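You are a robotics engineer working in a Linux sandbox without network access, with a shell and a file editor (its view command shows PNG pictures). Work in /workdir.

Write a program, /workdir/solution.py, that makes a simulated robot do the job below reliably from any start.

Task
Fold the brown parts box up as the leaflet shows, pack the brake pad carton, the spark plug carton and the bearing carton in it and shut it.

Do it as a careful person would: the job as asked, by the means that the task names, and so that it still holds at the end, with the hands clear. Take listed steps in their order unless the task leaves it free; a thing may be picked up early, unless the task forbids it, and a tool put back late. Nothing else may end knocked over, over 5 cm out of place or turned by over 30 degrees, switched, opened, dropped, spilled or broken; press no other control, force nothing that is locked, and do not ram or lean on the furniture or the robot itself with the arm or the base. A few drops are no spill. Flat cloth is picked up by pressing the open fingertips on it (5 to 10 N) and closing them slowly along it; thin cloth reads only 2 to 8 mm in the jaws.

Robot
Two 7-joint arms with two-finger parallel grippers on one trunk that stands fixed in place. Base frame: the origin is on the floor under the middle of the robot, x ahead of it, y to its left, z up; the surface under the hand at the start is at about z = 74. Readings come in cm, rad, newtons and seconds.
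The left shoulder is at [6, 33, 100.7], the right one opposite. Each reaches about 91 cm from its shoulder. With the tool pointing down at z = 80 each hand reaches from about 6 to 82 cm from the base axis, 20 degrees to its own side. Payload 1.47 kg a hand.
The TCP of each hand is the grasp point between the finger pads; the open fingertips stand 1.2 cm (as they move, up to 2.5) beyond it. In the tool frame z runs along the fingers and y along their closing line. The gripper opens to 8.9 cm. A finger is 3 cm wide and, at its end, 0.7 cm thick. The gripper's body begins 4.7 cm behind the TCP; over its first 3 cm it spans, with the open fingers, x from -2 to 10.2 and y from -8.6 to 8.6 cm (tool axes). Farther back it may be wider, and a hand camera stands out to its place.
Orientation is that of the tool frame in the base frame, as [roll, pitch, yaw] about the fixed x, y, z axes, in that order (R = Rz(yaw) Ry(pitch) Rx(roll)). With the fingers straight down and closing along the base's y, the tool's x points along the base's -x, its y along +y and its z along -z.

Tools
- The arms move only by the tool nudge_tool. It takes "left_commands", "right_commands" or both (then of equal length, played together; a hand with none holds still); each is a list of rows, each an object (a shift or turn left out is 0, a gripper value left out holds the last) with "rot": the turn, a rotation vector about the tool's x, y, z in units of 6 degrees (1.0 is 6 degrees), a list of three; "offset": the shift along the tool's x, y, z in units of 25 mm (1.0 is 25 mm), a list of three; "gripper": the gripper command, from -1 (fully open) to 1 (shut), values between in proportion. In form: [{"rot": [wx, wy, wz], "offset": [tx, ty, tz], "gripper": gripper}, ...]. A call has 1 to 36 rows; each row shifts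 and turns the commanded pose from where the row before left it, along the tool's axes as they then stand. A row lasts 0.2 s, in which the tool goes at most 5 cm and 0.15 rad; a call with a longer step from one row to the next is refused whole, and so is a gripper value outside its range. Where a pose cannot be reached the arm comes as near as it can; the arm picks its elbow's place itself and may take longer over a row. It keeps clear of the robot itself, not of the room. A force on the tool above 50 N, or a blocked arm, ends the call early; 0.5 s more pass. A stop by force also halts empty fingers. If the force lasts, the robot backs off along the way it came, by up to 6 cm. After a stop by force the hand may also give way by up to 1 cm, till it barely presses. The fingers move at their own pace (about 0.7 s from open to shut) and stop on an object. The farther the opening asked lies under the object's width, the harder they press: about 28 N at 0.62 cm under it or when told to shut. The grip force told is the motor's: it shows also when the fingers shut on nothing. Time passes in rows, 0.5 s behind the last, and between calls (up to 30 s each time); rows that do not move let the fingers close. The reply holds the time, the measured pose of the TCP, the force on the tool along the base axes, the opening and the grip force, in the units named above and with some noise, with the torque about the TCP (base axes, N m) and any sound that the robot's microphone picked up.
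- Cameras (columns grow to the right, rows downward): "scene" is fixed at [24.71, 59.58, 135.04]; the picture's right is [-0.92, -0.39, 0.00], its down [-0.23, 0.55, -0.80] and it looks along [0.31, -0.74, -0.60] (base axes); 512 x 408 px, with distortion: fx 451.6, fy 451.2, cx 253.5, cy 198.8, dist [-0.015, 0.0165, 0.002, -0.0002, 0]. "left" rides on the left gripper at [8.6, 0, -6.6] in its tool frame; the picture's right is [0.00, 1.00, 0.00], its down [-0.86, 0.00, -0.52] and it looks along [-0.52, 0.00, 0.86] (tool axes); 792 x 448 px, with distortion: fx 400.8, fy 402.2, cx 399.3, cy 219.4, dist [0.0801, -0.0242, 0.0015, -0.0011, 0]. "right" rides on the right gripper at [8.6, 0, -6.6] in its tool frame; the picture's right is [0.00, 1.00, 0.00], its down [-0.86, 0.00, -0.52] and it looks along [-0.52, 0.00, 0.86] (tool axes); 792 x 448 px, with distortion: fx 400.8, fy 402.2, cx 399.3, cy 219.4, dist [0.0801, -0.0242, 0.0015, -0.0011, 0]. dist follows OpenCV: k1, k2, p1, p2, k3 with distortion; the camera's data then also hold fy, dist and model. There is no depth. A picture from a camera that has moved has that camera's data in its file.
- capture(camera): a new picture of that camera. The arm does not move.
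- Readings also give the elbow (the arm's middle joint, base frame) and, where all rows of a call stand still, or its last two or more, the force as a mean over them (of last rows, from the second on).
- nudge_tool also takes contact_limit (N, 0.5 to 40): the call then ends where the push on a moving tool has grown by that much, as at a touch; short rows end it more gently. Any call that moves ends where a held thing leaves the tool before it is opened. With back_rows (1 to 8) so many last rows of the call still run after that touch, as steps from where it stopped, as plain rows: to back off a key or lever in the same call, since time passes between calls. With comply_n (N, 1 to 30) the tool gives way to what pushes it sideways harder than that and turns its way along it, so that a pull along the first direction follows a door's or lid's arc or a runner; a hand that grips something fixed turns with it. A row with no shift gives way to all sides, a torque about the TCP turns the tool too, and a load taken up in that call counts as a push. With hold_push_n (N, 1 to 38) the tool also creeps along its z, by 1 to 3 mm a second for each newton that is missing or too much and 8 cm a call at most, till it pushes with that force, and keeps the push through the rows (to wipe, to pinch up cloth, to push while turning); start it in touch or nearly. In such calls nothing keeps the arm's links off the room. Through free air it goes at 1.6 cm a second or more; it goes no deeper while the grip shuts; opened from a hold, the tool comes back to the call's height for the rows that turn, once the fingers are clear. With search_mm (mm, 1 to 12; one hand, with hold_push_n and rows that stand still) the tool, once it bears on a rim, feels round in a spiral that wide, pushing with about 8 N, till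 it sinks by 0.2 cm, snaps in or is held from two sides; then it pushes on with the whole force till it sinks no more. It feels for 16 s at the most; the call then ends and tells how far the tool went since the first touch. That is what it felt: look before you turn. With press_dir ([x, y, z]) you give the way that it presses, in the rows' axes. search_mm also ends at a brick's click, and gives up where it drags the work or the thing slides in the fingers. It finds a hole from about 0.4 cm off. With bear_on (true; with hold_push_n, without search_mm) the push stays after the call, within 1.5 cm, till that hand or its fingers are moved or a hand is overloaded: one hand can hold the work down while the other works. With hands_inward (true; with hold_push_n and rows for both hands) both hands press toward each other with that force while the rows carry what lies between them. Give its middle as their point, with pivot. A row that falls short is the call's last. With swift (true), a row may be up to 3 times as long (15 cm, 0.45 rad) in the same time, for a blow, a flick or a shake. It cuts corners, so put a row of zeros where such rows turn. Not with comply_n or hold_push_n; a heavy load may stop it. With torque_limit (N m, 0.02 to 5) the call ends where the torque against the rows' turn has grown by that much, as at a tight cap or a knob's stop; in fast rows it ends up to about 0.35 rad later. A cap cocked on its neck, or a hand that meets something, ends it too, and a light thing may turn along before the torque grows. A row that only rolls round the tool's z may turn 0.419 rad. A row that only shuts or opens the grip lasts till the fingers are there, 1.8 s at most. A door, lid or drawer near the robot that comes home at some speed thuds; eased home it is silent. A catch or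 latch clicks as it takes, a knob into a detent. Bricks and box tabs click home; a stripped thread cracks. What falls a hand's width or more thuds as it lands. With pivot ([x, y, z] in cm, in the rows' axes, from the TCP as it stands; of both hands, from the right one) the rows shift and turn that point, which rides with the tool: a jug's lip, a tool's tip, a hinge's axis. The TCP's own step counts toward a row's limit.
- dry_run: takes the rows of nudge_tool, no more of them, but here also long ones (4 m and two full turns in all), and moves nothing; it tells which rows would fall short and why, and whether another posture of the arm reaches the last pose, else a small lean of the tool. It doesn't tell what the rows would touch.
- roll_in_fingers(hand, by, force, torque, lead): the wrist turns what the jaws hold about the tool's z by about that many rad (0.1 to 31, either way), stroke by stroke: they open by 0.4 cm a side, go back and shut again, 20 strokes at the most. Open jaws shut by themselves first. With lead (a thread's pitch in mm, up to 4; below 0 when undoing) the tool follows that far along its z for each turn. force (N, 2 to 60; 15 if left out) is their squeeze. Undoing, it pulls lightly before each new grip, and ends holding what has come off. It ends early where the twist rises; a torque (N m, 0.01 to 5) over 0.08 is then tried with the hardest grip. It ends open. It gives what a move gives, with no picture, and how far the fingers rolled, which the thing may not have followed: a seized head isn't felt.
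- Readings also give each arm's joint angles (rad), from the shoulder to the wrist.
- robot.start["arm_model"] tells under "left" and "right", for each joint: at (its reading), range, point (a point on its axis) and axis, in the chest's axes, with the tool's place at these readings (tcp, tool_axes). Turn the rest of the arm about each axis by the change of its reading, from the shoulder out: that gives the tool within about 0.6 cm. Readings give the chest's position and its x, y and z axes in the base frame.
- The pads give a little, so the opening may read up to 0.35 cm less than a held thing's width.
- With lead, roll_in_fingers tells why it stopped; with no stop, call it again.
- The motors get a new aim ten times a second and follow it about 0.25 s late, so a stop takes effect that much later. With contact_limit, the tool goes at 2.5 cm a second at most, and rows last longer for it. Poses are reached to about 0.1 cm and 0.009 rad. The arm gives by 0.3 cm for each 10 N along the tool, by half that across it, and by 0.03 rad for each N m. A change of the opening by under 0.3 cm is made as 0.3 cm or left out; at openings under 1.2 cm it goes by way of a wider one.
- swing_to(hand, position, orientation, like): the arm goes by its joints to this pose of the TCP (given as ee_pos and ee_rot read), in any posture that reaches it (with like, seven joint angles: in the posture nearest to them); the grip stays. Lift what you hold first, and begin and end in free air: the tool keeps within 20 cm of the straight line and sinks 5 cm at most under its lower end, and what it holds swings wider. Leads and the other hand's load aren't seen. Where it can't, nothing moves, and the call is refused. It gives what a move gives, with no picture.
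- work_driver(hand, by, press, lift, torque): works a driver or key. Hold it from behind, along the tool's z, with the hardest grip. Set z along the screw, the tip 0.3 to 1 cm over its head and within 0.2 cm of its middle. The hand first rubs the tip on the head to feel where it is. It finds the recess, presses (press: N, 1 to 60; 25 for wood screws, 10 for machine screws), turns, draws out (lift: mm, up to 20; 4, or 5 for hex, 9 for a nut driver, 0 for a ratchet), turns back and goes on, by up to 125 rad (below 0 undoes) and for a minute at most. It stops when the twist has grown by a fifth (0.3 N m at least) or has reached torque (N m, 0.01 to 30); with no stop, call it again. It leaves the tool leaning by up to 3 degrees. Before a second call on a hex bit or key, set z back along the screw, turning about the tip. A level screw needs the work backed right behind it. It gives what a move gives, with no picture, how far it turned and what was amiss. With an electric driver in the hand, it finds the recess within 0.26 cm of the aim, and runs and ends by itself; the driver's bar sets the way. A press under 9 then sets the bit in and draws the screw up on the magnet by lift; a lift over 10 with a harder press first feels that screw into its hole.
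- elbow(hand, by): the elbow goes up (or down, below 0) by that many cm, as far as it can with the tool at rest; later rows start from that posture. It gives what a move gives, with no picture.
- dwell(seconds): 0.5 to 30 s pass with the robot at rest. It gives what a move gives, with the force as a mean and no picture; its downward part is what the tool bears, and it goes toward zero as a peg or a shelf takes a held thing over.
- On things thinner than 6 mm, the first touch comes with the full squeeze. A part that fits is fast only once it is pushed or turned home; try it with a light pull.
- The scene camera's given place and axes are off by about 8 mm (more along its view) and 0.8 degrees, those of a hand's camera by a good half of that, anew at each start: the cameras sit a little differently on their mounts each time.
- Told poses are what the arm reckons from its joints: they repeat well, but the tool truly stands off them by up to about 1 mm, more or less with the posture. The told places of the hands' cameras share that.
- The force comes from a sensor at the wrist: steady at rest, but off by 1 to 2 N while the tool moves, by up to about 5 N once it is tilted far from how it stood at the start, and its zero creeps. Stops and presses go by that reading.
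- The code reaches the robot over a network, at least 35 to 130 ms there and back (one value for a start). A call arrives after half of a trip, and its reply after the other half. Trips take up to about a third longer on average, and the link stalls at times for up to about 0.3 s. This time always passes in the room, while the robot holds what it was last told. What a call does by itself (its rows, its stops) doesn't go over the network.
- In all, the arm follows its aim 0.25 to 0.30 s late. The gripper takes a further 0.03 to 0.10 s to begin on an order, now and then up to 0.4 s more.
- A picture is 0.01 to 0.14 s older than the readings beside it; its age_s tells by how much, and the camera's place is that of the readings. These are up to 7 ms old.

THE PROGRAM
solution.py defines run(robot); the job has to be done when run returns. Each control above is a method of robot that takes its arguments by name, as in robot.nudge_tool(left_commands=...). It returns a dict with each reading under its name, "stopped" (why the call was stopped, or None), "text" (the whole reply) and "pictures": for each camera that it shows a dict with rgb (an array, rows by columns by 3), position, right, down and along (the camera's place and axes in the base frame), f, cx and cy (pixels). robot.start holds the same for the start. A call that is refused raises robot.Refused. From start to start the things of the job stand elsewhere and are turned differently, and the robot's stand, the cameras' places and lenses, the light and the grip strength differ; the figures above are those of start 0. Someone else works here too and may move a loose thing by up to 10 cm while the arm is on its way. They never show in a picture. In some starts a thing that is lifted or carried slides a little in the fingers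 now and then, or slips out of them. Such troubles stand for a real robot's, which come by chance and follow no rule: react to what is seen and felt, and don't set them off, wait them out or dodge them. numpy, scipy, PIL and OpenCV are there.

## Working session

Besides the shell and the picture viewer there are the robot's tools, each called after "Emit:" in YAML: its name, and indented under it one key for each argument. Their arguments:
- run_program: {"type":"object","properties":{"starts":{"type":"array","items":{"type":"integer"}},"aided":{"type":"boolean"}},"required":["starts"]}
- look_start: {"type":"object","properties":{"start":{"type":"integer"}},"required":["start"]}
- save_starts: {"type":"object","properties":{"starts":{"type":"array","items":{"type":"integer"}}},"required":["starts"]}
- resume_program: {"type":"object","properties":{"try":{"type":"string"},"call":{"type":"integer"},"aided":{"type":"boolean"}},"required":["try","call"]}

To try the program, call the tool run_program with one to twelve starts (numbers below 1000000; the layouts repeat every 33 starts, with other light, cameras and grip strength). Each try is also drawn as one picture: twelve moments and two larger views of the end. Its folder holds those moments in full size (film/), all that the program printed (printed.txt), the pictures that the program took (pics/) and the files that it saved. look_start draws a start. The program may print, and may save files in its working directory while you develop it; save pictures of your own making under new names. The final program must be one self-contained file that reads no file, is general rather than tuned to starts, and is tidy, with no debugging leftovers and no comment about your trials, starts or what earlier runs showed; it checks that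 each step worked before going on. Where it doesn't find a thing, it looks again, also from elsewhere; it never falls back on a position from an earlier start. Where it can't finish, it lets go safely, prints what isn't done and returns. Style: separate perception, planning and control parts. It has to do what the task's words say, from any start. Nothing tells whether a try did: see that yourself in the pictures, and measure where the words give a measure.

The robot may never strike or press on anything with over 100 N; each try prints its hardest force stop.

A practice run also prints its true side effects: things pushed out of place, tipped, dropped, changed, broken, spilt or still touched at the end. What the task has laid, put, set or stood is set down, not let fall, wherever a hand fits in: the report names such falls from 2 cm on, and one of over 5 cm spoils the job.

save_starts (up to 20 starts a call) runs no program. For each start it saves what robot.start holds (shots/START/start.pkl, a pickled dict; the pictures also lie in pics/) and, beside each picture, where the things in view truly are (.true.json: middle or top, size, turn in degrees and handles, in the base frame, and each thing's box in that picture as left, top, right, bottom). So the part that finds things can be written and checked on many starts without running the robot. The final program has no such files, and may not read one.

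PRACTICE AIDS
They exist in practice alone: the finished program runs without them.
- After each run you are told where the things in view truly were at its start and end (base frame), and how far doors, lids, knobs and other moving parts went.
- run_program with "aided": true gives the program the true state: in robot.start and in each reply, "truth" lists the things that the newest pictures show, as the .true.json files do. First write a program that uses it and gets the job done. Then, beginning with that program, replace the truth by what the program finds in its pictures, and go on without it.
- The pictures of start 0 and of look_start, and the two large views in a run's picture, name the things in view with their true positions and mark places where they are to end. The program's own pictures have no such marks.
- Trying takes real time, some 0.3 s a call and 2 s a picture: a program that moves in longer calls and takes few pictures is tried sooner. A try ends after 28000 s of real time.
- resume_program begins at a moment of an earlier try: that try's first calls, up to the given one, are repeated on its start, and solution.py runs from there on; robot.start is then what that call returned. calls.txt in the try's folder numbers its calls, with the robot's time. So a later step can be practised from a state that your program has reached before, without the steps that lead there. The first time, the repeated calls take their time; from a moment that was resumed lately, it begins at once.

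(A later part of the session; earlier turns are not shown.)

```bash
cd /workdir && ls && ls runs | tail -8 && wc -l src/*.py && cat dev/build.sh dev/lg.sh
```

```text
dev
pics
runs
shots
solution.py
src
start0
035_start9
036_start12
037_start11
037_start14
037_start6
038_start11
038_start14
038_start6
  214 src/a_geometry.py
  347 src/b_perception.py
  162 src/c_planning.py
  491 src/d_control.py
  423 src/e_job.py
 1637 total
#!/bin/sh
# build.sh [final|spy|<file with dev()>]
cd /workdir && cat src/a_geometry.py src/b_perception.py src/c_planning.py src/d_control.py src/e_job.py > solution.py
case "$1" in final) ;; spy|"") cat dev/spy2.py >> solution.py;; *) cat dev/spy2.py "$1" >> solution.py;; esac
python3 -c "import solution" && rm -f log.txt
#!/bin/sh
# lg.sh run [grep pattern] [width]
d=$(ls -d /workdir/runs/${1:-}* | tail -1); grep -E "${2:-.}" $d/log.txt | sed 's/  */ /g; s/\[ /[/g; s/array//g; s/stopped in row //; s/the force on the tool changed by.*/touch/' | cut -c1-${3:-200}
```

```bash
cd /workdir && cat src/a_geometry.py src/b_perception.py
```

```text
"""Folds the brown parts box from its flat blank, packs the three cartons in it and shuts it.

The file has five parts: geometry, perception, planning, control and the job itself.
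Lengths are in cm, angles in degrees and forces in N.
"""
import re
from collections import namedtuple
from itertools import product

import cv2
import numpy as np
from scipy.optimize import least_squares
from scipy.spatial import ConvexHull
from scipy.spatial.distance import cdist
from scipy.spatial.transform import Rotation

# ======================================================================================
# Geometry
# ======================================================================================

# A hand, and the side of the box that is nearest to it, goes by the sign of its y.
LEFT, RIGHT = 1, -1
HANDS = (LEFT, RIGHT)
NAME = {LEFT: 'left', RIGHT: 'right'}
FRONT, BACK = -1, 1
EX, EY, EZ = np.eye(3)
TABLE_Z = 74.0
OPEN = 8.89

Pose = namedtuple('Pose', 'position axes opening', defaults=(None,))


class Setback(Exception):
    """A step did not go as planned."""


def vec(*values):
    return np.array(values, float)


def unit(v):
    return np.asarray(v, float) / np.linalg.norm(v)


def cos(degrees):
    return np.cos(np.radians(degrees))


def sin(degrees):
    return np.sin(np.radians(degrees))


def wrap(angle, period=360):
    return (angle + period / 2) % period - period / 2


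def sweep(start, end, step):
    """Evenly spaced values from start to end, both included, at most a step apart."""
    return np.linspace(start, end, int(abs(end - start) / step) + 2)


def turn(axis, degrees):
    return cv2.Rodrigues(unit(axis) * np.radians(degrees))[0]


def attitude(azimuth, toward=EX, lean=0):
    """Axes of a tool that points down, its camera at the azimuth and its wrist leaning."""
    return turn(np.cross(EZ, toward), lean) @ turn(EZ, azimuth) @ np.diag([1.0, -1.0, -1.0])


def between_tips(opening=0.0):
    """The point between the fingertips in the tool frame; they swing forward as they shut."""
    return vec(0, 0, np.sqrt(5.5 ** 2 - (opening / 2 - 0.9) ** 2) - 3.004)


def pad_tip(axes, direction, opening):
    """The end of the pad, in the tool frame, of the finger that lies toward the direction."""
    return between_tips(opening) + np.sign(axes[:, 1] @ direction) * opening / 2 * EY


class Frame:
    """A frame on the table top."""

    def __init__(self, x, y, yaw):
        self.x, self.y, self.yaw = x, y, yaw
        self.origin = vec(x, y, TABLE_Z)
        self.axes = turn(EZ, yaw)

    def world(self, points):
        return self.origin + np.asarray(points, float) @ self.axes.T

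    def local(self, points):
        return (np.asarray(points, float) - self.origin) @ self.axes

    def blend(self, other, share):
        return Frame(*(vec(self.x, self.y, self.yaw) * (1 - share)
                       + vec(other.x, other.y, other.yaw) * share))

    def pose(self, place, axes, opening, tool_point):
        """The pose that puts a point of the tool at a place, both given in this frame."""
        return Pose(self.world(place - axes @ tool_point), self.axes @ axes, opening)

    def tips_at(self, place, axes, opening=0.0):
        return self.pose(place, axes, opening, between_tips(opening))

    def pad_at(self, place, axes, direction, opening=OPEN):
        return self.pose(place, axes, opening, pad_tip(axes, direction, opening))


TABLE = Frame(0, 0, 0)

# The box has its frame in the middle of its floor: x from the front wall to the lid, y to
# the left. Its creases lie in the middle of the card.
CARD = 0.28
CREASE_Z = CARD / 2
FLOOR_X, FLOOR_Y = 7.15, 9.15
WALL, LID, LID_Y, TUCK = 4.35, 13.3, 8.7, 3.5
EAR_X = 6.83
BACK_CREASE = vec(FLOOR_X, 0, CREASE_Z)

Panel = namedtuple('Panel', 'parent hinge axis outline')


def blank():
    """The panels as they lie flat, parents first. A positive angle folds a panel up."""
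    def across(*half):
        return np.array(half + tuple((x, -y) for x, y in reversed(half)))

    panels = {
        'floor': Panel(None, (FLOOR_X, 0), EY, across((-7.15, 9.15), (7.15, 9.15))),
        'front wall': Panel('floor', (-FLOOR_X, 0), EY, across((-11.45, 9.3), (-7.15, 9.3))),
        'wall top': Panel('front wall', (-11.45, 0), EY, across((-12.12, 8.85), (-11.45, 8.85))),
        'inner wall': Panel('wall top', (-12.12, 0), EY, across(
            (-16.18, 3.3), (-16.5, 3.4), (-16.5, 6.7), (-16.18, 6.8), (-16.18, 8.65), (-12.12, 8.65))),
        'back wall': Panel(None, (FLOOR_X, 0), -EY, across((7.15, 9.15), (11.5, 9.15))),
        'lid': Panel('back wall', (11.5, 0), -EY, across((11.5, 8.7), (24.8, 8.7))),
        'flap': Panel('lid', (24.8, 0), -EY, across((24.8, 8.15), (28.3, 7.2))),
    }
    for hand in HANDS:
        side, mirror = NAME[hand] + ' side', vec(1, hand)
        panels[side] = Panel('floor', (0, FLOOR_Y * hand), hand * EX, mirror * [
            (-6.8, 9.15), (-6.8, 13.5), (6.85, 13.5), (6.85, 9.15)])
        panels[NAME[hand] + ' front ear'] = Panel(side, (-6.8, 0), EY, mirror * [
            (-6.8, 9.42), (-12.3, 9.42), (-12.3, 12.3), (-10.3, 13.3), (-6.8, 13.3)])
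        panels[NAME[hand] + ' back ear'] = Panel(side, (6.85, 0), -EY, mirror * [
            (6.85, 9.42), (11.85, 9.42), (11.85, 12.3), (9.9, 13.3), (6.85, 13.3)])
        panels[NAME[hand] + ' wing'] = Panel('lid', (0, LID_Y * hand), hand * EX, mirror * [
            (12.1, 8.7), (12.3, 9.55), (13.0, 10.4), (14.2, 11.3), (15.9, 12.2), (22.8, 12.2), (24.1, 8.7)])
    return panels


PANELS = blank()


def frame_of(state):
    return Frame(state['x'], state['y'], state['yaw'])


def placements(state):
    """The turn and the shift that bring each panel from the flat blank to its place.

    A state holds the box's x, y and yaw and the angle of each panel. The floor has an angle
    while the tray is reared up on its back crease."""
    frame = frame_of(state)
    placed = {None: (frame.axes, frame.origin)}
    for name, panel in PANELS.items():
        axes, origin = placed[panel.parent]
        hinge, fold = vec(*panel.hinge, CREASE_Z), turn(panel.axis, state[name])
        placed[name] = (axes @ fold, origin + axes @ (hinge - fold @ hinge))
    return tuple(np.array([placed[name][k] for name in PANELS]) for k in (0, 1))


def panel_points(state, name):
    """A panel's outline in the box's frame."""
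    axes, origin = (part[list(PANELS).index(name)] for part in placements(state))
    flat = np.array([(x, y, CREASE_Z) for x, y in PANELS[name].outline])
    return frame_of(state).local(origin + flat @ axes.T)


def carried_by(*groups):
    """The panels that move when the creases named in the groups turn."""
    moved = set().union(*groups)
    for name, panel in PANELS.items():
        if panel.parent in moved:
            moved.add(name)
    return moved


def radius(name, panels):
    """How far the panels reach from a crease when they lie flat."""
    crease = PANELS[name]
    return max(abs((PANELS[other].outline - crease.hinge) @ np.cross(crease.axis, EZ)[:2]).max() for other in panels)


# A carton's tint is the mix of log colours that exceeds 1 on it alone. Its place is in the
# box's frame, and its azimuth is that of the left hand that sets it down there.
Carton = namedtuple('Carton', 'name length width height tint place azimuth')
CARTONS = (
    Carton('brake pad carton', 8.5, 5.2, 2.6, vec(3.3, -5.0, 1.7), (0.2, -4.3), 0),
    Carton('spark plug carton', 8.8, 2.4, 2.4, vec(-1.0, 2.5, -1.5), (0.2, 1.4), 0),
    Carton('bearing carton', 4.8, 4.8, 2.0, vec(-6.0, 0.0, 6.0), (0.2, 5.45), 90),
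)


def carton_corners(carton):
    """The corners in the carton's own frame, the four lower ones first."""
    return np.array([(x * carton.length / 2, y * carton.width / 2, z * carton.height)
                     for z in (0, 1) for x, y in ((1, 1), (-1, 1), (-1, -1), (1, -1))])


def carton_rim(carton, frame):
    """Points all round the carton's top."""
    top = carton_corners(carton)[4:]
    return frame.world(np.linspace(top, np.roll(top, 1, axis=0), 10, endpoint=False).reshape(-1, 3))


# ======================================================================================
# Perception
# ======================================================================================

# A state also holds how each hand camera sits off its told place: three shifts, three turns.
MOUNT = {hand: ['%s camera %d' % (NAME[hand], k) for k in range(6)] for hand in HANDS}
PALE = vec(0.8, -1.3, 1.0)      # mix of the log colours in which card is paler than wood


class View:
    """A picture from a hand camera, with the parts of it that the hands do not hide."""

    def __init__(self, hand, picture, hand_poses):
        self.hand, self.picture = hand, picture
        self.colour = np.log(cv2.GaussianBlur(picture['rgb'].astype(np.float32), (0, 0), 0.7) + 8)
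        self.clear = np.zeros(self.colour.shape[:2], np.uint8)
        self.clear[3:-3, 3:-3] = 1
        told = dict.fromkeys(MOUNT[hand], 0.0)
        for other, pose in hand_poses.items():
            for corners in hand_parts(pose.opening, with_body=other != hand):
                hull = cv2.convexHull(np.int32(self.project(pose.position + corners @ pose.axes.T, told)))
                cv2.fillConvexPoly(self.clear, hull, 0)

    def camera(self, state):
        mount = vec(*(state[key] for key in MOUNT[self.hand]))
        axes = np.column_stack([self.picture[key] for key in ('right', 'down', 'along')])
        return self.picture['position'] + axes @ mount[:3], axes @ cv2.Rodrigues(np.radians(mount[3:]))[0]

    def project(self, points, state):
        position, axes = self.camera(state)
        x, y, depth = np.moveaxis((points - position) @ axes, -1, 0)
        x, y = x / np.maximum(depth, 0.5), y / np.maximum(depth, 0.5)
        k1, k2, p1, p2, k3 = self.picture['dist']
        r2 = np.minimum(x * x + y * y, 1.6)
        radial = 1 + r2 * (k1 + r2 * (k2 + r2 * k3))
        u = x * (radial + 2 * p1 * np.clip(y, -1, 1) + 2 * p2 * np.clip(x, -1.2, 1.2)) + p2 * r2
        v = y * (radial + 2 * p2 * np.clip(x, -1.2, 1.2) + 2 * p1 * np.clip(y, -1, 1)) + p1 * r2
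        return np.stack([self.picture['f'] * u + self.picture['cx'], self.picture['fy'] * v + self.picture['cy']], -1)

    def read(self, image, pixels):
        """The image's values at the nearest pixels."""
        columns, rows = np.moveaxis(np.rint(pixels).astype(int), -1, 0)
        return image[rows.clip(0, image.shape[0] - 1), columns.clip(0, image.shape[1] - 1)]

    def shows(self, pixels):
        return self.read(self.clear, pixels) > 0


def hand_parts(opening, with_body):
    """Corners of the boxes that enclose the fingers and the body, in the tool frame."""
    tip = between_tips(opening)[2] + 0.3
    parts = [[(x, side * (opening / 2 + y), z) for x in (-1.8, 1.8)
              for y, z in ((-0.3, tip), (1.1, tip), (-0.8, -4.7), (4.2, -4.7))] for side in (-1, 1)]
    if with_body:
        parts.append([(x, y, z) for x in (-4, 5) for y in (-5, 5) for z in (-4.7, -30)])
    return np.array(parts, float)


# ---- The box's edges ----

class Edges:
    """Short pieces of the panels' outlines, on the inner and on the outer face of the card."""

    def __init__(self):
        self.names = list(PANELS)
        self.hulls = [ConvexHull(panel.outline).equations for panel in PANELS.values()]
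        pieces = [(index, [(*a, z), (*b, z)], outward, z > 0, self.crease_at(name, (a + b) / 2, outward))
                  for index, (name, panel) in enumerate(PANELS.items())
                  for a, b, outward in self.cut_up(panel.outline) for z in (CARD, 0)]
        self.panel, self.ends, self.outward, self.inner, self.crease = map(np.array, zip(*pieces))

    @staticmethod
    def cut_up(outline):
        sense = np.sign(cv2.contourArea(np.float32(outline), oriented=True))
        for a, b in zip(outline, np.roll(outline, -1, axis=0)):
            length = np.linalg.norm(b - a)
            if length > 0.8:
                stops = np.linspace(a + 0.15 * unit(b - a), b - 0.15 * unit(b - a), int(length / 2) + 2)
                yield from ((p, q, sense * np.cross(vec(*unit(b - a), 0), EZ)) for p, q in zip(stops, stops[1:]))

    def within(self, index, points):
        return (points @ self.hulls[index][:, :2].T + self.hulls[index][:, 2] < 0).all(-1)

    def crease_at(self, name, point, outward):
        """The panel that turns about this piece of outline; -1 where the card is cut."""
        for index, (other, panel) in enumerate(PANELS.items()):
            if other != name and self.within(index, point + 0.05 * outward[:2]):
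                if panel.parent == name or {name, other} == {'floor', 'back wall'}:
                    return index
                if PANELS[name].parent == other:
                    return self.names.index(name)
        return -1

    def place(self, state, pieces):
        axes, origins = (part[self.panel[pieces]] for part in placements(state))
        return np.einsum('nij,nkj->nki', axes, self.ends[pieces]) + origins[:, None]

    def exposed(self, camera, state, panels):
        """The pieces of these panels that no card hides from the camera, their directions off
        their panels, and which of them bound an inner face that is turned up to the light."""
        axes, origins = placements(state)
        folded = vec(*(abs(state[name]) for name in self.names))[self.crease] > 30
        wanted = np.array([name in panels for name in self.names])[self.panel]
        pieces = np.flatnonzero(wanted & ((self.crease < 0) | folded))
        ends = self.place(state, pieces)
        up = axes[self.panel[pieces], 2, 2] > 0.7
        hidden = up & ~self.inner[pieces] & (ends[:, 0, 2] < TABLE_Z + 0.5)
        for index in range(len(self.names)):
            points, eye = (ends - origins[index]) @ axes[index], (camera - origins[index]) @ axes[index]
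            for z in (0.03, CARD - 0.03):
                share = (z - points[..., 2]) / (eye[2] - points[..., 2] + 1e-9)
                hits = (points + share[..., None] * (eye - points))[..., :2]
                hidden |= ((share > 0) & (share < 1) & self.within(index, hits)).any(1)
        pieces = pieces[~hidden]
        outward = np.einsum('nij,nj->ni', axes[self.panel[pieces]], self.outward[pieces])
        return pieces, outward, up[~hidden] & self.inner[pieces] & (self.crease[pieces] < 0)


EDGES = Edges()


class Probe:
    """The steps in colour that a view shows across the expected edges, within some pixels."""

    def __init__(self, view, state, panels, reach):
        pieces, outward, lit = EDGES.exposed(view.camera(state)[0], state, panels)
        places = EDGES.place(state, pieces)
        ends = view.project(places, state)
        along = ends[:, 1] - ends[:, 0]
        length = np.linalg.norm(along, axis=1)
        normals = along[:, ::-1] * (1, -1) / np.maximum(length, 1)[:, None]
        off = view.project(places[:, 0] + 0.3 * outward, state) - ends[:, 0]
        normals[(off * normals).sum(1) < 0] *= -1
        shown = view.shows(ends).all(1) & (length > 6)
        self.view, self.pieces, self.normals, self.middles = view, pieces[shown], normals[shown], ends[shown].mean(1)
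        self.shift, self.strength = self.steps(ends[shown], lit[shown], np.arange(-reach - 2, reach + 3))

    def steps(self, ends, lit, shifts):
        line = ends[:, :1] + np.linspace(0, 1, 9)[:, None] * (ends[:, 1:] - ends[:, :1])
        grid = np.float32(line[:, :, None] + shifts[:, None] * self.normals[:, None, None])
        rows = grid.reshape(-1, len(shifts), 2)
        samples = cv2.remap(self.view.colour, rows, None, cv2.INTER_LINEAR) if len(rows) else np.zeros(0)
        profile = samples.reshape(-1, 9, len(shifts), 3).mean(1)
        step = (profile[:, :-2] - profile[:, 2:]) / 2
        size = np.sqrt((step ** 2).mean(2)) * (~lit[:, None] | (step @ PALE + step.mean(2) > 0))
        before, middle, after = size[:, :-2], size[:, 1:-1], size[:, 2:]
        peak = (middle > before) & (middle >= after) & self.view.shows(grid[:, 4, 2:-2])
        fraction = (after - before) / np.maximum(2 * (2 * middle - before - after), 1e-6)
        return shifts[2:-2] + fraction * peak, peak * middle ** 2 / (middle ** 2 + 0.04 ** 2)

    def offsets(self, state):
        """How far the edges of another state lie off the probed ones, in pixels."""
        middles = self.view.project(EDGES.place(state, self.pieces), state).mean(1)
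        return ((middles - self.middles) * self.normals).sum(1)

    def pull(self, offsets, blur):
        """The step that each edge is drawn to, and how much that counts."""
        weights = self.strength ** 2 * np.exp(-0.5 * ((self.shift - offsets[:, None]) / blur) ** 2)
        total = weights.sum(1) + 1e-9
        return (weights * self.shift).sum(1) / total, total / (total + 0.15)

    def seen(self, blur=1.3):
        """How clearly each edge shows where it is expected, from 0 to 1."""
        return (self.strength * np.exp(-0.5 * (self.shift / blur) ** 2)).max(1, initial=0)


def support(views, state, panels=PANELS):
    """The share of the expected edges that are seen, of those along or those across the
    picture, whichever is less. Few edges count for little."""
    probes = [Probe(view, state, panels, 4) for view in views]
    weights = np.concatenate([probe.normals ** 2 for probe in probes])
    return (np.concatenate([probe.seen() for probe in probes]) @ weights / (weights.sum(0) + 3)).min()


def evidence(views, state, panels, blur=1.3):
    """The edges that are seen count for the state, those that are missing against it."""
    return sum((Probe(view, state, panels, int(2 * blur) + 2).seen(blur) - 0.25 - 0.04 * blur).sum() for view in views)


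def align(views, state, spread, panels=PANELS, blurs=(6, 3.5, 2, 1.2)):
    """Adjusts the entries of the state that have a spread till its edges lie on those seen."""
    keys, scale = list(spread), vec(*spread.values())
    state, moved = dict(state), np.zeros(len(keys))
    for blur in blurs:
        probes = [Probe(view, state, panels, int(2.5 * blur) + 3) for view in views]
        slopes = np.column_stack([np.concatenate([probe.offsets({**state, key: state[key] + 0.01}) for probe in probes])
                                  for key in keys]) / 0.01 * scale
        bounds = np.cumsum([len(probe.pieces) for probe in probes])[:-1]
        change = np.zeros(len(keys))
        for _ in range(8):
            pulls = [probe.pull(offsets, blur) for probe, offsets in zip(probes, np.split(slopes @ change, bounds))]
            target, weight = (np.concatenate(part) for part in zip(*pulls))
            weighted = slopes.T * weight / (2 * blur) ** 2
            change = np.linalg.solve(weighted @ slopes + np.eye(len(keys)), weighted @ target - moved)
        moved += change
        state.update({key: state[key] + step for key, step in zip(keys, change * scale)})
    return state


# ---- Finding and following the box ----

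PLACE = {'x': 1.0, 'y': 1.0, 'yaw': 3.0}
PLAIN, DOUBTFUL = 0.52, 0.38      # support above which a fit is sure, and below which it is refused


def search_box(views, state, panels, reach, swing, count=6):
    """The likeliest places of the box within a reach and a swing of the state's."""
    shifts, turns = np.arange(-reach, reach + 0.1, 0.8), np.arange(-swing, swing + 0.1, 2.5)
    grid = np.stack(np.meshgrid(shifts, shifts, [0], indexing='ij'), -1).reshape(-1, 1, 3)
    score = np.zeros((len(turns), len(grid)))
    centre = frame_of(state).origin
    for view in views:
        pale, bright = (cv2.GaussianBlur(view.colour @ mix, (0, 0), 3) for mix in (PALE, np.ones(3) / 3))
        pieces, outward, lit = EDGES.exposed(view.camera(state)[0], state, panels)
        middles = EDGES.place(state, pieces).mean(1) - centre
        for k, angle in enumerate(turns):
            inside, outside = (view.project(centre + grid + (middles + side * outward) @ turn(EZ, angle).T, state)
                               for side in (-0.8, 0.8))
            paler, brighter = (view.read(image, inside) - view.read(image, outside) for image in (pale, bright))
            step = np.where(lit, paler.clip(-0.15, 0.15), 0.3 * abs(brighter).clip(0, 0.6) - 0.06)
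            score[k] += (step * (view.shows(inside) & view.shows(outside))).sum(1)
    found = []
    for _ in range(count):
        k, place = np.unravel_index(score.argmax(), score.shape)
        x, y, _ = centre + grid[place, 0]
        found.append({**state, 'x': x, 'y': y, 'yaw': state['yaw'] + turns[k]})
        score[np.ix_(abs(turns - turns[k]) < 6, np.linalg.norm(grid - grid[place], axis=2)[:, 0] < 2)] = -np.inf
    return found


def calibrate(views, state):
    """Fits the flat blank and the cameras' mounts together, from views that differ in azimuth."""
    spread = {**PLACE, **dict.fromkeys(MOUNT[LEFT] + MOUNT[RIGHT], 0.45)}
    return align(views, state, spread, blurs=(8, 6, 4, 3, 2, 1.2, 1.2))


def find_blank(views):
    state = {'x': 53.0, 'y': 0.0, 'yaw': 0.0, **dict.fromkeys([*PANELS, *MOUNT[LEFT], *MOUNT[RIGHT]], 0.0)}
    fits = [calibrate(views, guess) for guess in search_box(views, state, PANELS, 24, 60, count=4)]
    return max(fits, key=lambda fit: evidence(views, fit, PANELS))


def angles_between(ranges):
    """Guesses that cover the ranges of some creases, the panels' far ends a little apart."""
    panels = carried_by(ranges)
    sweeps = (sweep(low, high, np.degrees(0.55 / radius(name, panels))) for name, (low, high) in ranges.items())
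    return [dict(zip(ranges, angles)) for angles in product(*sweeps)]


def best_guess(views, state, guesses, panels, spread):
    """Refines the guesses that the edges of the panels speak most for, and takes the best."""
    tried = sorted(({**state, **guess} for guess in guesses), key=lambda guess: -evidence(views, guess, panels, 3.5))
    fits = [align(views, guess, spread, panels, (3.5, 2, 1.2)) for guess in tried[:5]]
    return max(fits, key=lambda fit: evidence(views, fit, panels))


def track_box(views, state, loose=()):
    """Follows the box from its last state; None if the views do not bear the result out.

    Each entry of loose lists guesses for creases that may have moved together."""
    groups = [set().union(*guesses) for guesses in loose]
    firm = set(PANELS) - carried_by(*groups)
    fit = align(views, state, PLACE, firm)
    if firm and support(views, fit, firm) < PLAIN:
        others = [align(views, guess, PLACE, firm) for guess in search_box(views, state, firm, 16, 40)]
        fit = max([fit] + others, key=lambda other: support(views, other, firm))
    for k, (group, guesses) in enumerate(zip(groups, loose)):
        panels = carried_by(group) - carried_by(*groups[k + 1:])
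        fit = best_guess(views, fit, guesses, panels, {**dict.fromkeys(group, 4.0), **({} if firm else PLACE)})
    fit = align(views, fit, PLACE, blurs=(2, 1.2))
    return fit if support(views, fit) > DOUBTFUL else None


def find_table_edge(views, state):
    """The x at which the grey floor gives way to the wood; None if no such step shows."""
    xs, ys = np.arange(18, 58, 0.2), np.arange(-40, 40, 1.0)
    grid = np.stack(np.meshgrid(xs, ys, [TABLE_Z], indexing='ij'), -1)[:, :, 0]
    total, count = np.zeros(len(xs) - 4), np.zeros(len(xs) - 4)
    for view in views:
        pixels = view.project(grid, state)
        brown = view.read(cv2.GaussianBlur(view.colour @ vec(1, 0, -1), (0, 0), 2), pixels)
        shown = view.shows(pixels[4:]) & view.shows(pixels[:-4])
        total += ((brown[4:] - brown[:-4]).clip(-0.4, 0.4) * shown).sum(1)
        count += shown.sum(1)
    step = total / (count + 10)
    return xs[2:-2][step > 0.85 * step.max()].mean() if step.max() > 0.12 else None


# ---- Cartons ----

Sighting = namedtuple('Sighting', 'frame misfit')
FLAT_ON_ITS_FACE = 0.12      # the misfit of a carton that is seen whole and lies as expected
BEARINGS = np.array([(cos(a), sin(a)) for a in range(0, 360, 15)])


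def outlines(view, carton):
    """The convex outlines of the patches that have the carton's colour, the largest first."""
    patches = cv2.morphologyEx(np.uint8(view.colour @ carton.tint > 1), cv2.MORPH_OPEN, np.ones((3, 3)))
    patches = cv2.morphologyEx(patches, cv2.MORPH_CLOSE, np.ones((11, 11)))
    hulls = [cv2.convexHull(c) for c in cv2.findContours(patches, cv2.RETR_EXTERNAL, cv2.CHAIN_APPROX_SIMPLE)[0]]
    return [hull[:, 0] for hull in sorted(hulls, key=cv2.contourArea, reverse=True)[:3] if cv2.contourArea(hull) > 250]


def extents(pixels):
    return (pixels @ BEARINGS.T).max(0)


def fit_carton(view, state, carton, outline, floor):
    """Places the carton so that the outline lies within its own and covers its top; its
    sides may be hidden or in the dark."""
    camera, axes = view.camera(state)
    ray = axes @ vec(*(outline.mean(0) - (view.picture['cx'], view.picture['cy'])), view.picture['f'])
    middle = camera + ray * (TABLE_Z + floor + carton.height - camera[2]) / min(ray[2], -1)
    pixel = (middle - camera) @ axes[:, 2] / view.picture['f']
    seen = extents(outline)

    def misfits(place):
        corners = view.project(Frame(*place).world(carton_corners(carton) + floor * EZ), state)
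        whole, top = extents(corners) - seen, extents(corners[4:]) - seen
        return pixel * np.concatenate([np.minimum(whole, 0.15 * whole), np.maximum(top, 0)])

    best = min((least_squares(misfits, (*middle[:2], yaw), x_scale=(1, 1, 15)) for yaw in (0, 45, 90, 135)),
               key=lambda fit: fit.cost)
    return Sighting(Frame(*best.x), np.sqrt(2 * best.cost / len(BEARINGS)))


def sight_carton(views, state, carton, table_edge, floor=0.0):
    """The best sighting of the carton on the table, or None."""
    sightings = [fit_carton(view, state, carton, outline, floor) for view in views for outline in outlines(view, carton)]
    return min((s for s in sightings if table_edge < s.frame.x < table_edge + 50 and abs(s.frame.y) < 60 and s.misfit < 2),
               key=lambda s: s.misfit, default=None)


def near_end(outline):
    """How far an outline reaches up the picture, where a held carton's near end lies."""
    return extents(outline)[BEARINGS[:, 1] < -0.4]


def held_end(view, carton):
    found = outlines(view, carton)
    return near_end(found[0] if found else np.zeros((1, 2)))


def expected_end(view, state, carton, frame, floor):
    return near_end(view.project(frame.world(carton_corners(carton) + floor * EZ), state))
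```

```bash
cd /workdir && cat src/c_planning.py && sed -n 1,250p src/d_control.py
```

```text
# ======================================================================================
# Planning
# ======================================================================================

REACH = 69.5
WRIST = 27.0
STIFF_ALONG, STIFF_ACROSS = 28.0, 14.0


def shoulder(hand):
    return vec(6, 33 * hand, 100.7)


def stretch(hand, pose):
    """How far the wrist is from the shoulder in this pose."""
    return np.linalg.norm(pose.position - WRIST * pose.axes[:, 2] - shoulder(hand))


def subdivide(start, path, step, turn_step=0.14):
    """Cuts a path into pieces that fit one row each."""
    pieces = []
    for end in path:
        shift = end.position - start.position
        rotation = Rotation.from_matrix(start.axes.T @ end.axes).as_rotvec()
        count = int(max(np.linalg.norm(shift) / step, np.linalg.norm(rotation) / turn_step) - 1e-6) + 1
        for share in np.arange(1, count + 1) / count:
            axes = start.axes @ Rotation.from_rotvec(rotation * share).as_matrix()
            pieces.append(Pose(start.position + shift * share, axes, end.opening))
        start = end
    return pieces


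def azimuth_and_tilt(hand, axes, roll=0.0):
    """Splits the tool's axes; of the azimuths a turn apart, it tells the one that the wrist
    reaches from the given roll of its last joint."""
    normal = np.cross(EZ, -axes[:, 2])
    size = np.linalg.norm(normal)
    tilt = normal / max(size, 1e-9) * np.arctan2(size, -axes[2, 2])
    x, y, _ = Rotation.from_rotvec(-tilt).apply(axes[:, 0])
    middle = (roll - 35) * hand
    return middle + wrap(np.degrees(np.arctan2(y, x)) - middle), tilt


def route(hand, start, roll, goal, height):
    """A way up to the height above the table, across and down to the goal."""
    azimuth0, tilt0 = azimuth_and_tilt(hand, start.axes, roll)
    azimuth1, tilt1 = azimuth_and_tilt(hand, goal.axes)
    first, last = (np.maximum(p.position, (-np.inf, -np.inf, TABLE_Z + height)) for p in (start, goal))
    swing = np.radians(abs(azimuth1 - azimuth0)) + np.linalg.norm(tilt1 - tilt0)
    count = int(max(np.linalg.norm(last - first) / 4.0, swing / 0.135)) + 1
    way = [Pose(first, start.axes)] if first[2] > start.position[2] else []
    for share in np.arange(1, count + 1) / count:
        axes = (Rotation.from_rotvec(tilt0 + (tilt1 - tilt0) * share).as_matrix()
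                @ attitude(azimuth0 + (azimuth1 - azimuth0) * share))
        way.append(Pose(first + (last - first) * share, axes, goal.opening))
    return way + ([goal] if last[2] > goal.position[2] else [])


def survey_poses(hand):
    """Poses from which a hand's camera sees its half of the table and the table's edge."""
    return [TABLE.pose(vec(x, y * hand, z), attitude(azimuth * hand, -EX, lean), OPEN, np.zeros(3))
            for x, y, z, azimuth, lean in ((47, 20, 30, 0, 20), (52, 30, 32, 25, 15), (42, 22, 34, -25, 25))]


def lookouts(box, hand):
    """Where a free hand waits: beside the box and above it, with all of it in view."""
    return [box.pose(vec(x, y * hand, z), attitude(90 * hand), OPEN, np.zeros(3))
            for x, y, z in ((4, 14, 22), (-1, 17, 27), (8, 13, 28))]


def close_look(frame, azimuth):
    """The pose from which a carton is seen in the middle of the picture."""
    return TABLE.pose(vec(frame.x, frame.y, 14), attitude(azimuth), OPEN, -EX)


def workplace(table_edge):
    """The box is folded square to the robot, its front wall hanging over the table's edge;
    the farther the table is, the more of it does."""
    return Frame(table_edge + np.interp(table_edge, (24.5, 30, 44.5, 50), (14.5, 10.5, 7.3, 4.5)), 0, 0)


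def first_side(box):
    """The side wall that is the easier to reach where the blank lies."""
    def effort(hand):
        return stretch(hand, box.pad_at(vec(0, 13 * hand, 2), attitude(0, hand * EY, 35), hand * EY))
    return min(HANDS, key=effort)


def tray_grip(box, hand, tilt, opening=None):
    """The grip on a side wall when the tray is rolled up about its back crease."""
    roll = turn(EY, tilt)
    place = BACK_CREASE + roll @ (vec(1.5, FLOOR_Y * hand, 3.25) - BACK_CREASE)
    return box.pose(place, roll @ attitude(0, -EX, 50), opening, np.zeros(3))


def farthest_roll(box, hand):
    return max(a for a in range(0, 91, 2) if a == 0 or stretch(hand, tray_grip(box, hand, a)) < REACH + 0.5)


def rise_of(point):
    """The angle and the distance at which a point of the box stands from the back crease."""
    x, _, z = point - BACK_CREASE
    return np.degrees(np.arctan2(z, x)), np.hypot(x, z)


def in_the_way(points, box, work, hand, margin=0.0):
    """Whether any point lies where a side is raised, the blank is dragged or the box is folded."""
    def within(frame, front, back, half_width, middle=0.0):
        x, y, _ = frame.local(points).T
        return ((x > front - margin) & (x < back + margin) & (abs(y - middle) < half_width + margin)).any()

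    return (within(box, -13, 13, 5, 13.5 * hand) or within(work, -18, 30, 18.5)
            or any(within(box.blend(work, share), -17, 29, 14) for share in (0.25, 0.5, 0.75)))


def parking_place(carton, frame, others, table_edge, box, work, hand):
    """The nearest place that is out of the way and leaves room for fingers round the carton."""
    def free(place):
        rim = carton_rim(carton, place)
        return not in_the_way(rim, box, work, hand, 1.5) and cdist(rim[:, :2], others[:, :2]).min() > 4

    places = [Frame(table_edge + x, y * np.sign(frame.y), frame.yaw) for x in range(8, 28) for y in range(20, 42)]
    places.sort(key=lambda place: np.linalg.norm(place.origin - frame.origin))
    return next(filter(free, places), None)


GRIP_DEPTH = 1.3


def carton_grip(frame, carton, lift, azimuth, opening=None):
    place = vec(0, 0, carton.height - GRIP_DEPTH + lift)
    return frame.pose(place, attitude(azimuth), opening, between_tips(carton.width))


def crowding(pose, obstacles):
    """How many of the points lie where the fingers or the gripper's body would be."""
    x, y, z = ((obstacles - pose.position) @ pose.axes).T
    rise, out = between_tips(pose.opening)[2] + 0.2 - z, abs(y) - pose.opening / 2
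    fingers = (abs(x) < 1.7) & (rise > 0) & (out > -0.2) & (out < 0.9 + 0.3 * rise)
    body = (z < -4.5) & (x > -2.2) & (x < 10.4) & (abs(y) < 8.8)
    return (fingers | body).sum()


def choose_grip(hand, carton, frame, floor, obstacles):
    """The azimuth on the carton and the opening with which the hand comes down most freely."""
    azimuths = [a for a in range(0, 360, 90 if carton.length == carton.width else 180)
                if abs(wrap((frame.yaw + a) * hand - 15)) <= 120]
    azimuths.sort(key=lambda a: abs(wrap((frame.yaw + a) * hand - carton.azimuth)))
    return min(((a, carton.width + room) for room in (2.4, 1.5, 0.8) for a in azimuths),
               key=lambda grip: crowding(carton_grip(frame, carton, floor, *grip), obstacles))


def place_in_tray(box, carton):
    return Frame(*box.world(vec(*carton.place, 0))[:2], box.yaw)


def lies_in_place(box, carton, frame):
    """Whether the carton leaves room for the others and for the lid's wings and flap."""
    corners = place_in_tray(box, carton).local(frame.world(carton_corners(carton)))
    return (abs(corners[:, :2]).max(0) < (5.3, carton.width / 2 + 0.6)).all()


# ======================================================================================
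# Control
# ======================================================================================

class Arms:
    """Moves the hands through absolute poses and keeps the latest readings."""

    MAX_ROWS = 36

    def __init__(self, robot):
        self.robot = robot
        self.reading = robot.start
        self.aim = {hand: self.pose(hand) for hand in HANDS}
        self.pressing = set()
        self.clicks = 0

    def pose(self, hand):
        angles = self.reading[NAME[hand] + '_ee_rot']
        return Pose(np.array(self.reading[NAME[hand] + '_ee_pos']),
                    Rotation.from_euler('xyz', angles).as_matrix())

    def view(self, hand, reply=None):
        """A new picture from the hand's camera, or the one in an earlier reply."""
        picture = (reply or self.robot.capture(camera=NAME[hand]))['pictures'][NAME[hand]]
        return View(hand, picture, {each: self.pose(each)._replace(opening=self.opening(each)) for each in HANDS})

    def point(self, hand, tool_point):
        pose = self.pose(hand)
        return pose.position + pose.axes @ tool_point

    def force(self, hand):
        return np.array(self.reading[NAME[hand] + '_ft_force'])

    def opening(self, hand):
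        return self.reading[NAME[hand] + '_opening']

    def move(self, hand, path, step=4.0, rest=0, carrying=False, may_stop=False, **options):
        """Runs through the poses and rests some rows; tells whether a touch ended it early."""
        todo = subdivide(self.aim[hand], path + path[-1:] * rest, step)
        while todo:
            batch = todo[:self.MAX_ROWS]
            rows = [self.row(a, b) for a, b in zip([self.aim[hand]] + batch, batch)]
            try:
                self.reading = self.robot.nudge_tool(**{NAME[hand] + '_commands': rows}, **options)
            except self.robot.Refused as refusal:
                raise Setback('a move of the %s hand was refused' % NAME[hand]) from refusal
            text = self.reading['text']
            self.clicks += text.count('click')
            if not self.reading['stopped']:
                self.aim[hand], todo = batch[-1], todo[len(batch):]
                continue
            self.aim[hand] = self.pose(hand)
            if 'left the tool' not in text:
                if may_stop or 'contact_limit' in options:
                    return True
                raise Setback('the %s hand was stopped' % NAME[hand])
            if carrying:
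                raise Setback('it slipped out of the %s hand' % NAME[hand])
            row = re.search(r'in row (\d+)', text)
            done = int(row.group(1)) - 1 if row else len(batch) - 1
            todo = subdivide(self.aim[hand], todo[done:], step)
        return False

    @staticmethod
    def row(start, end):
        rotation = Rotation.from_matrix(start.axes.T @ end.axes).as_rotvec()
        row = {'offset': list((end.position - start.position) @ start.axes / 2.5),
               'rot': list(np.degrees(rotation) / 6)}
        if end.opening is not None:
            row['gripper'] = float(np.clip(1 - 2 * end.opening / OPEN, -1, 1))
        return row

    def travel(self, hand, goal, height, **options):
        """Goes up to the height above the table, over to the goal and down to it."""
        self.ease_off(hand)
        roll = np.degrees(self.reading[NAME[hand] + '_joint angles'][-1])
        self.move(hand, route(hand, self.aim[hand], roll, goal, height), rest=2, **options)
        self.aim[hand] = self.pose(hand)
        if np.linalg.norm(self.aim[hand].position - goal.position) > 1.0:
            raise Setback('the %s hand fell short of its goal' % NAME[hand])

    def shift(self, hand, offset, step=1.5, **options):
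        aim = self.aim[hand]
        return self.move(hand, [Pose(aim.position + offset, aim.axes)], step, **options)

    def grip(self, hand, opening, rest=0):
        self.move(hand, [self.aim[hand]._replace(opening=opening)], rest=rest)
        return self.opening(hand)

    def press_direction(self, hand):
        """Down and a little toward the shoulder: the way in which the tip does not skid."""
        to_shoulder = (shoulder(hand) - self.aim[hand].position) * (1, 1, 0)
        return unit(0.45 * unit(to_shoulder) - EZ)

    def press(self, hand):
        """Leaves the hand pressing, with less force where the arm is stretched or gives way."""
        force = np.interp(np.linalg.norm((self.aim[hand].position - shoulder(hand))[:2]), (60, 70), (36, 29))
        self.pressing.add(hand)
        for push in (force, force - 6, force - 12):
            aim = self.aim[hand]
            if not self.move(hand, [aim], rest=10, may_stop=True, hold_push_n=float(push), bear_on=True,
                             press_dir=list(self.press_direction(hand) @ aim.axes)):
                return
        raise Setback('the %s hand cannot hold the box down' % NAME[hand])

    def ease_off(self, hand):
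        if hand in self.pressing:
            self.pressing.remove(hand)
            self.aim[hand] = self.pose(hand)
            self.shift(hand, 0.4 * EZ - 3.2 * self.press_direction(hand), step=0.7, rest=2)
            self.aim[hand] = self.pose(hand)

    def let_go(self, hand):
        """Sets down what the hand carries, frees what it presses or pinches and draws it up."""
        self.ease_off(hand)
        self.aim[hand] = self.pose(hand)
        if self.opening(hand) > 2.1 and self.reading[NAME[hand] + '_grasp_force'] > 10:
            self.shift(hand, -6 * EZ, 0.5, contact_limit=4)
        rise = TABLE_Z + 16 - self.aim[hand].position[2]
        if rise > 0:
            self.move(hand, [self.aim[hand]._replace(opening=self.opening(hand) + 1.5)], rest=2, may_stop=True)
            self.shift(hand, rise * EZ, 0.8, may_stop=True)


# ---- Holding the box ----

def hold_spot(hand, x):
    """Where a hand holds the card down: on its own side, to leave room for the other hand."""
    return vec(x, 3.3 * hand, CARD)


def hold_down(arms, box, hand, x, height):
    arms.travel(hand, box.tips_at(hold_spot(hand, x) + 0.62 * EZ, attitude(0, hand * EY, 20)), height)
    arms.press(hand)


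def holds(arms, box, hand, x):
    miss = box.local(arms.point(hand, between_tips())) - hold_spot(hand, x)
    return hand in arms.pressing and np.linalg.norm(miss) < 2.0


def check_pinch(opening, thickness, what):
    if not thickness - 0.22 < opening < thickness + 0.3:
        raise Setback('%s is not between the fingers' % what)


def side_grip(box, hand, x, opening=None):
    return box.pose(vec(x, FLOOR_Y * hand, 1.6), attitude(0), opening, between_tips())


def pinch_side(arms, box, hand, x):
    """Takes the side wall next to the hand between the fingers, which stands it upright."""
    arms.travel(hand, side_grip(box, hand, x, 5.0), 10)
    check_pinch(arms.grip(hand, 0, rest=1), CARD, 'the side wall')


def drag(arms, box, hand, goal):
    pinch_side(arms, box, hand, 0)
    steps = int(max(np.linalg.norm(goal.origin - box.origin) / 1.5, abs(goal.yaw - box.yaw) / 3)) + 1
    arms.move(hand, [side_grip(box.blend(goal, k / steps), hand, 0) for k in range(1, steps + 1)], rest=2)
    arms.grip(hand, 5.0)


# ---- Folding a panel that lies flat on the table ----

class FlatPanel:
    """Folds a side wall or a lid wing with the outer finger of the hand on that side."""

    def __init__(self, arms, box, hand, x, crease_y, width):
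        self.arms, self.box, self.hand, self.width = arms, box, hand, width
        self.out = hand * EY
        self.crease = vec(x, crease_y * hand, 0)

    def finger(self, out, z, lean=3, opening=OPEN):
        place = self.crease + out * self.out + z * EZ
        return self.box.pad_at(place, attitude(0, self.out, lean), self.out, opening)

    def felt(self):
        """Where the end of the pad is, as the distance out from the crease and the height."""
        tip = pad_tip(attitude(0), self.out, self.arms.opening(self.hand))
        place = self.box.local(self.arms.point(self.hand, tip)) - self.crease
        return place @ self.out, place[2]

    def prise(self, push, top):
        """Pushes the pad against the cut edge and lifts it by friction till it stays ajar."""
        arms, hand, width = self.arms, self.hand, self.width
        arms.travel(hand, self.finger(width + 0.7, 0.6), 10)
        zero = arms.force(hand)

        def load():
            force = (arms.force(hand) - zero) @ self.box.axes
            return force @ self.out, force[2]

        for z in np.arange(0.05, -0.9, -0.12):
            arms.move(hand, [self.finger(width + 0.7, z)], 0.15, rest=2)
            if load()[1] > 1.0:
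                break
        z += load()[1] / STIFF_ALONG - 0.08
        out = width - 0.8 * push / STIFF_ACROSS
        for _ in range(4):
            arms.move(hand, [self.finger(out, z)], 0.25, rest=2)
            if load()[0] > push - 1.2:
                break
            out -= (push - load()[0]) / STIFF_ACROSS
        edge = self.felt()[0]
        preload = edge - out
        arms.move(hand, [self.finger(edge - width * (1 - cos(a)) - preload * np.interp(a, (30, 60), (1, 0.8)),
                                     z + 0.96 * width * sin(a))
                         for a in sweep(0, top, 4.5)[1:]], rest=2)
        held = load()[0] > push / 3
        way_down = [self.finger(edge * cos(a) + 0.3, z + edge * sin(a) - 0.2) for a in np.linspace(top - 8, 20, 3)]
        arms.move(hand, way_down + [self.finger(width + 1.2, 1.5)], 1.0)
        return held

    def push_over(self):
        """Gets under the raised panel and pushes it far past upright, as card springs back."""
        def behind(a):
            return self.finger(3.2 * cos(a), CREASE_Z + 3.2 * sin(a),
                               np.interp(a, (90, 150), (35, 10)), np.interp(a, (60, 110), (OPEN, 4)))

        under = [self.finger(self.width + 0.9, 0.4, 25), self.finger(self.width - 0.8, 0.45, 25),
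                 self.finger(self.width - 1.4, 1.0, 35)]
        self.arms.move(self.hand, under + [behind(a) for a in sweep(40, 170, 10)], 0.6, rest=5)
        self.arms.move(self.hand, [behind(a) for a in sweep(155, 70, 17)], 1.0)

    def curl_over(self, angle):
        """Carries the edge of a short, stiff panel round on the pad and then presses it flat."""
        width, lap = self.width, 0.9

        def on_edge(a, preload):
            return self.finger(width * cos(a) + CREASE_Z * sin(a) - preload, CREASE_Z + width * sin(a) - lap)

        def behind(a):
            return self.finger((width - lap) * cos(a), CREASE_Z + (width - lap) * sin(a),
                               np.interp(a, (90, 150), (3, 8)), np.interp(a, (90, 130), (OPEN, 5)))

        rise = [on_edge(angle, -1.2)] + [on_edge(a, 0.9) for a in np.arange(angle, 85, 6)] + [behind(90)]
        self.arms.move(self.hand, rise, 0.4, rest=2)
        self.arms.move(self.hand, [behind(a) for a in sweep(100, 185, 10)], 0.6, rest=5)
        self.arms.move(self.hand, [behind(a) for a in sweep(175, 45, 22)] + [self.finger(width + 0.5, width + 1)], 1.0)


# ---- Ears and front wall ----

def fold_ear(arms, box, hand, end):
    """Sweeps an ear inward. A back ear is then clamped flat on its side wall, so that it
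    springs back to square; a front ear stays short of square, to lean on the front wall."""
    axes = attitude(0)
```

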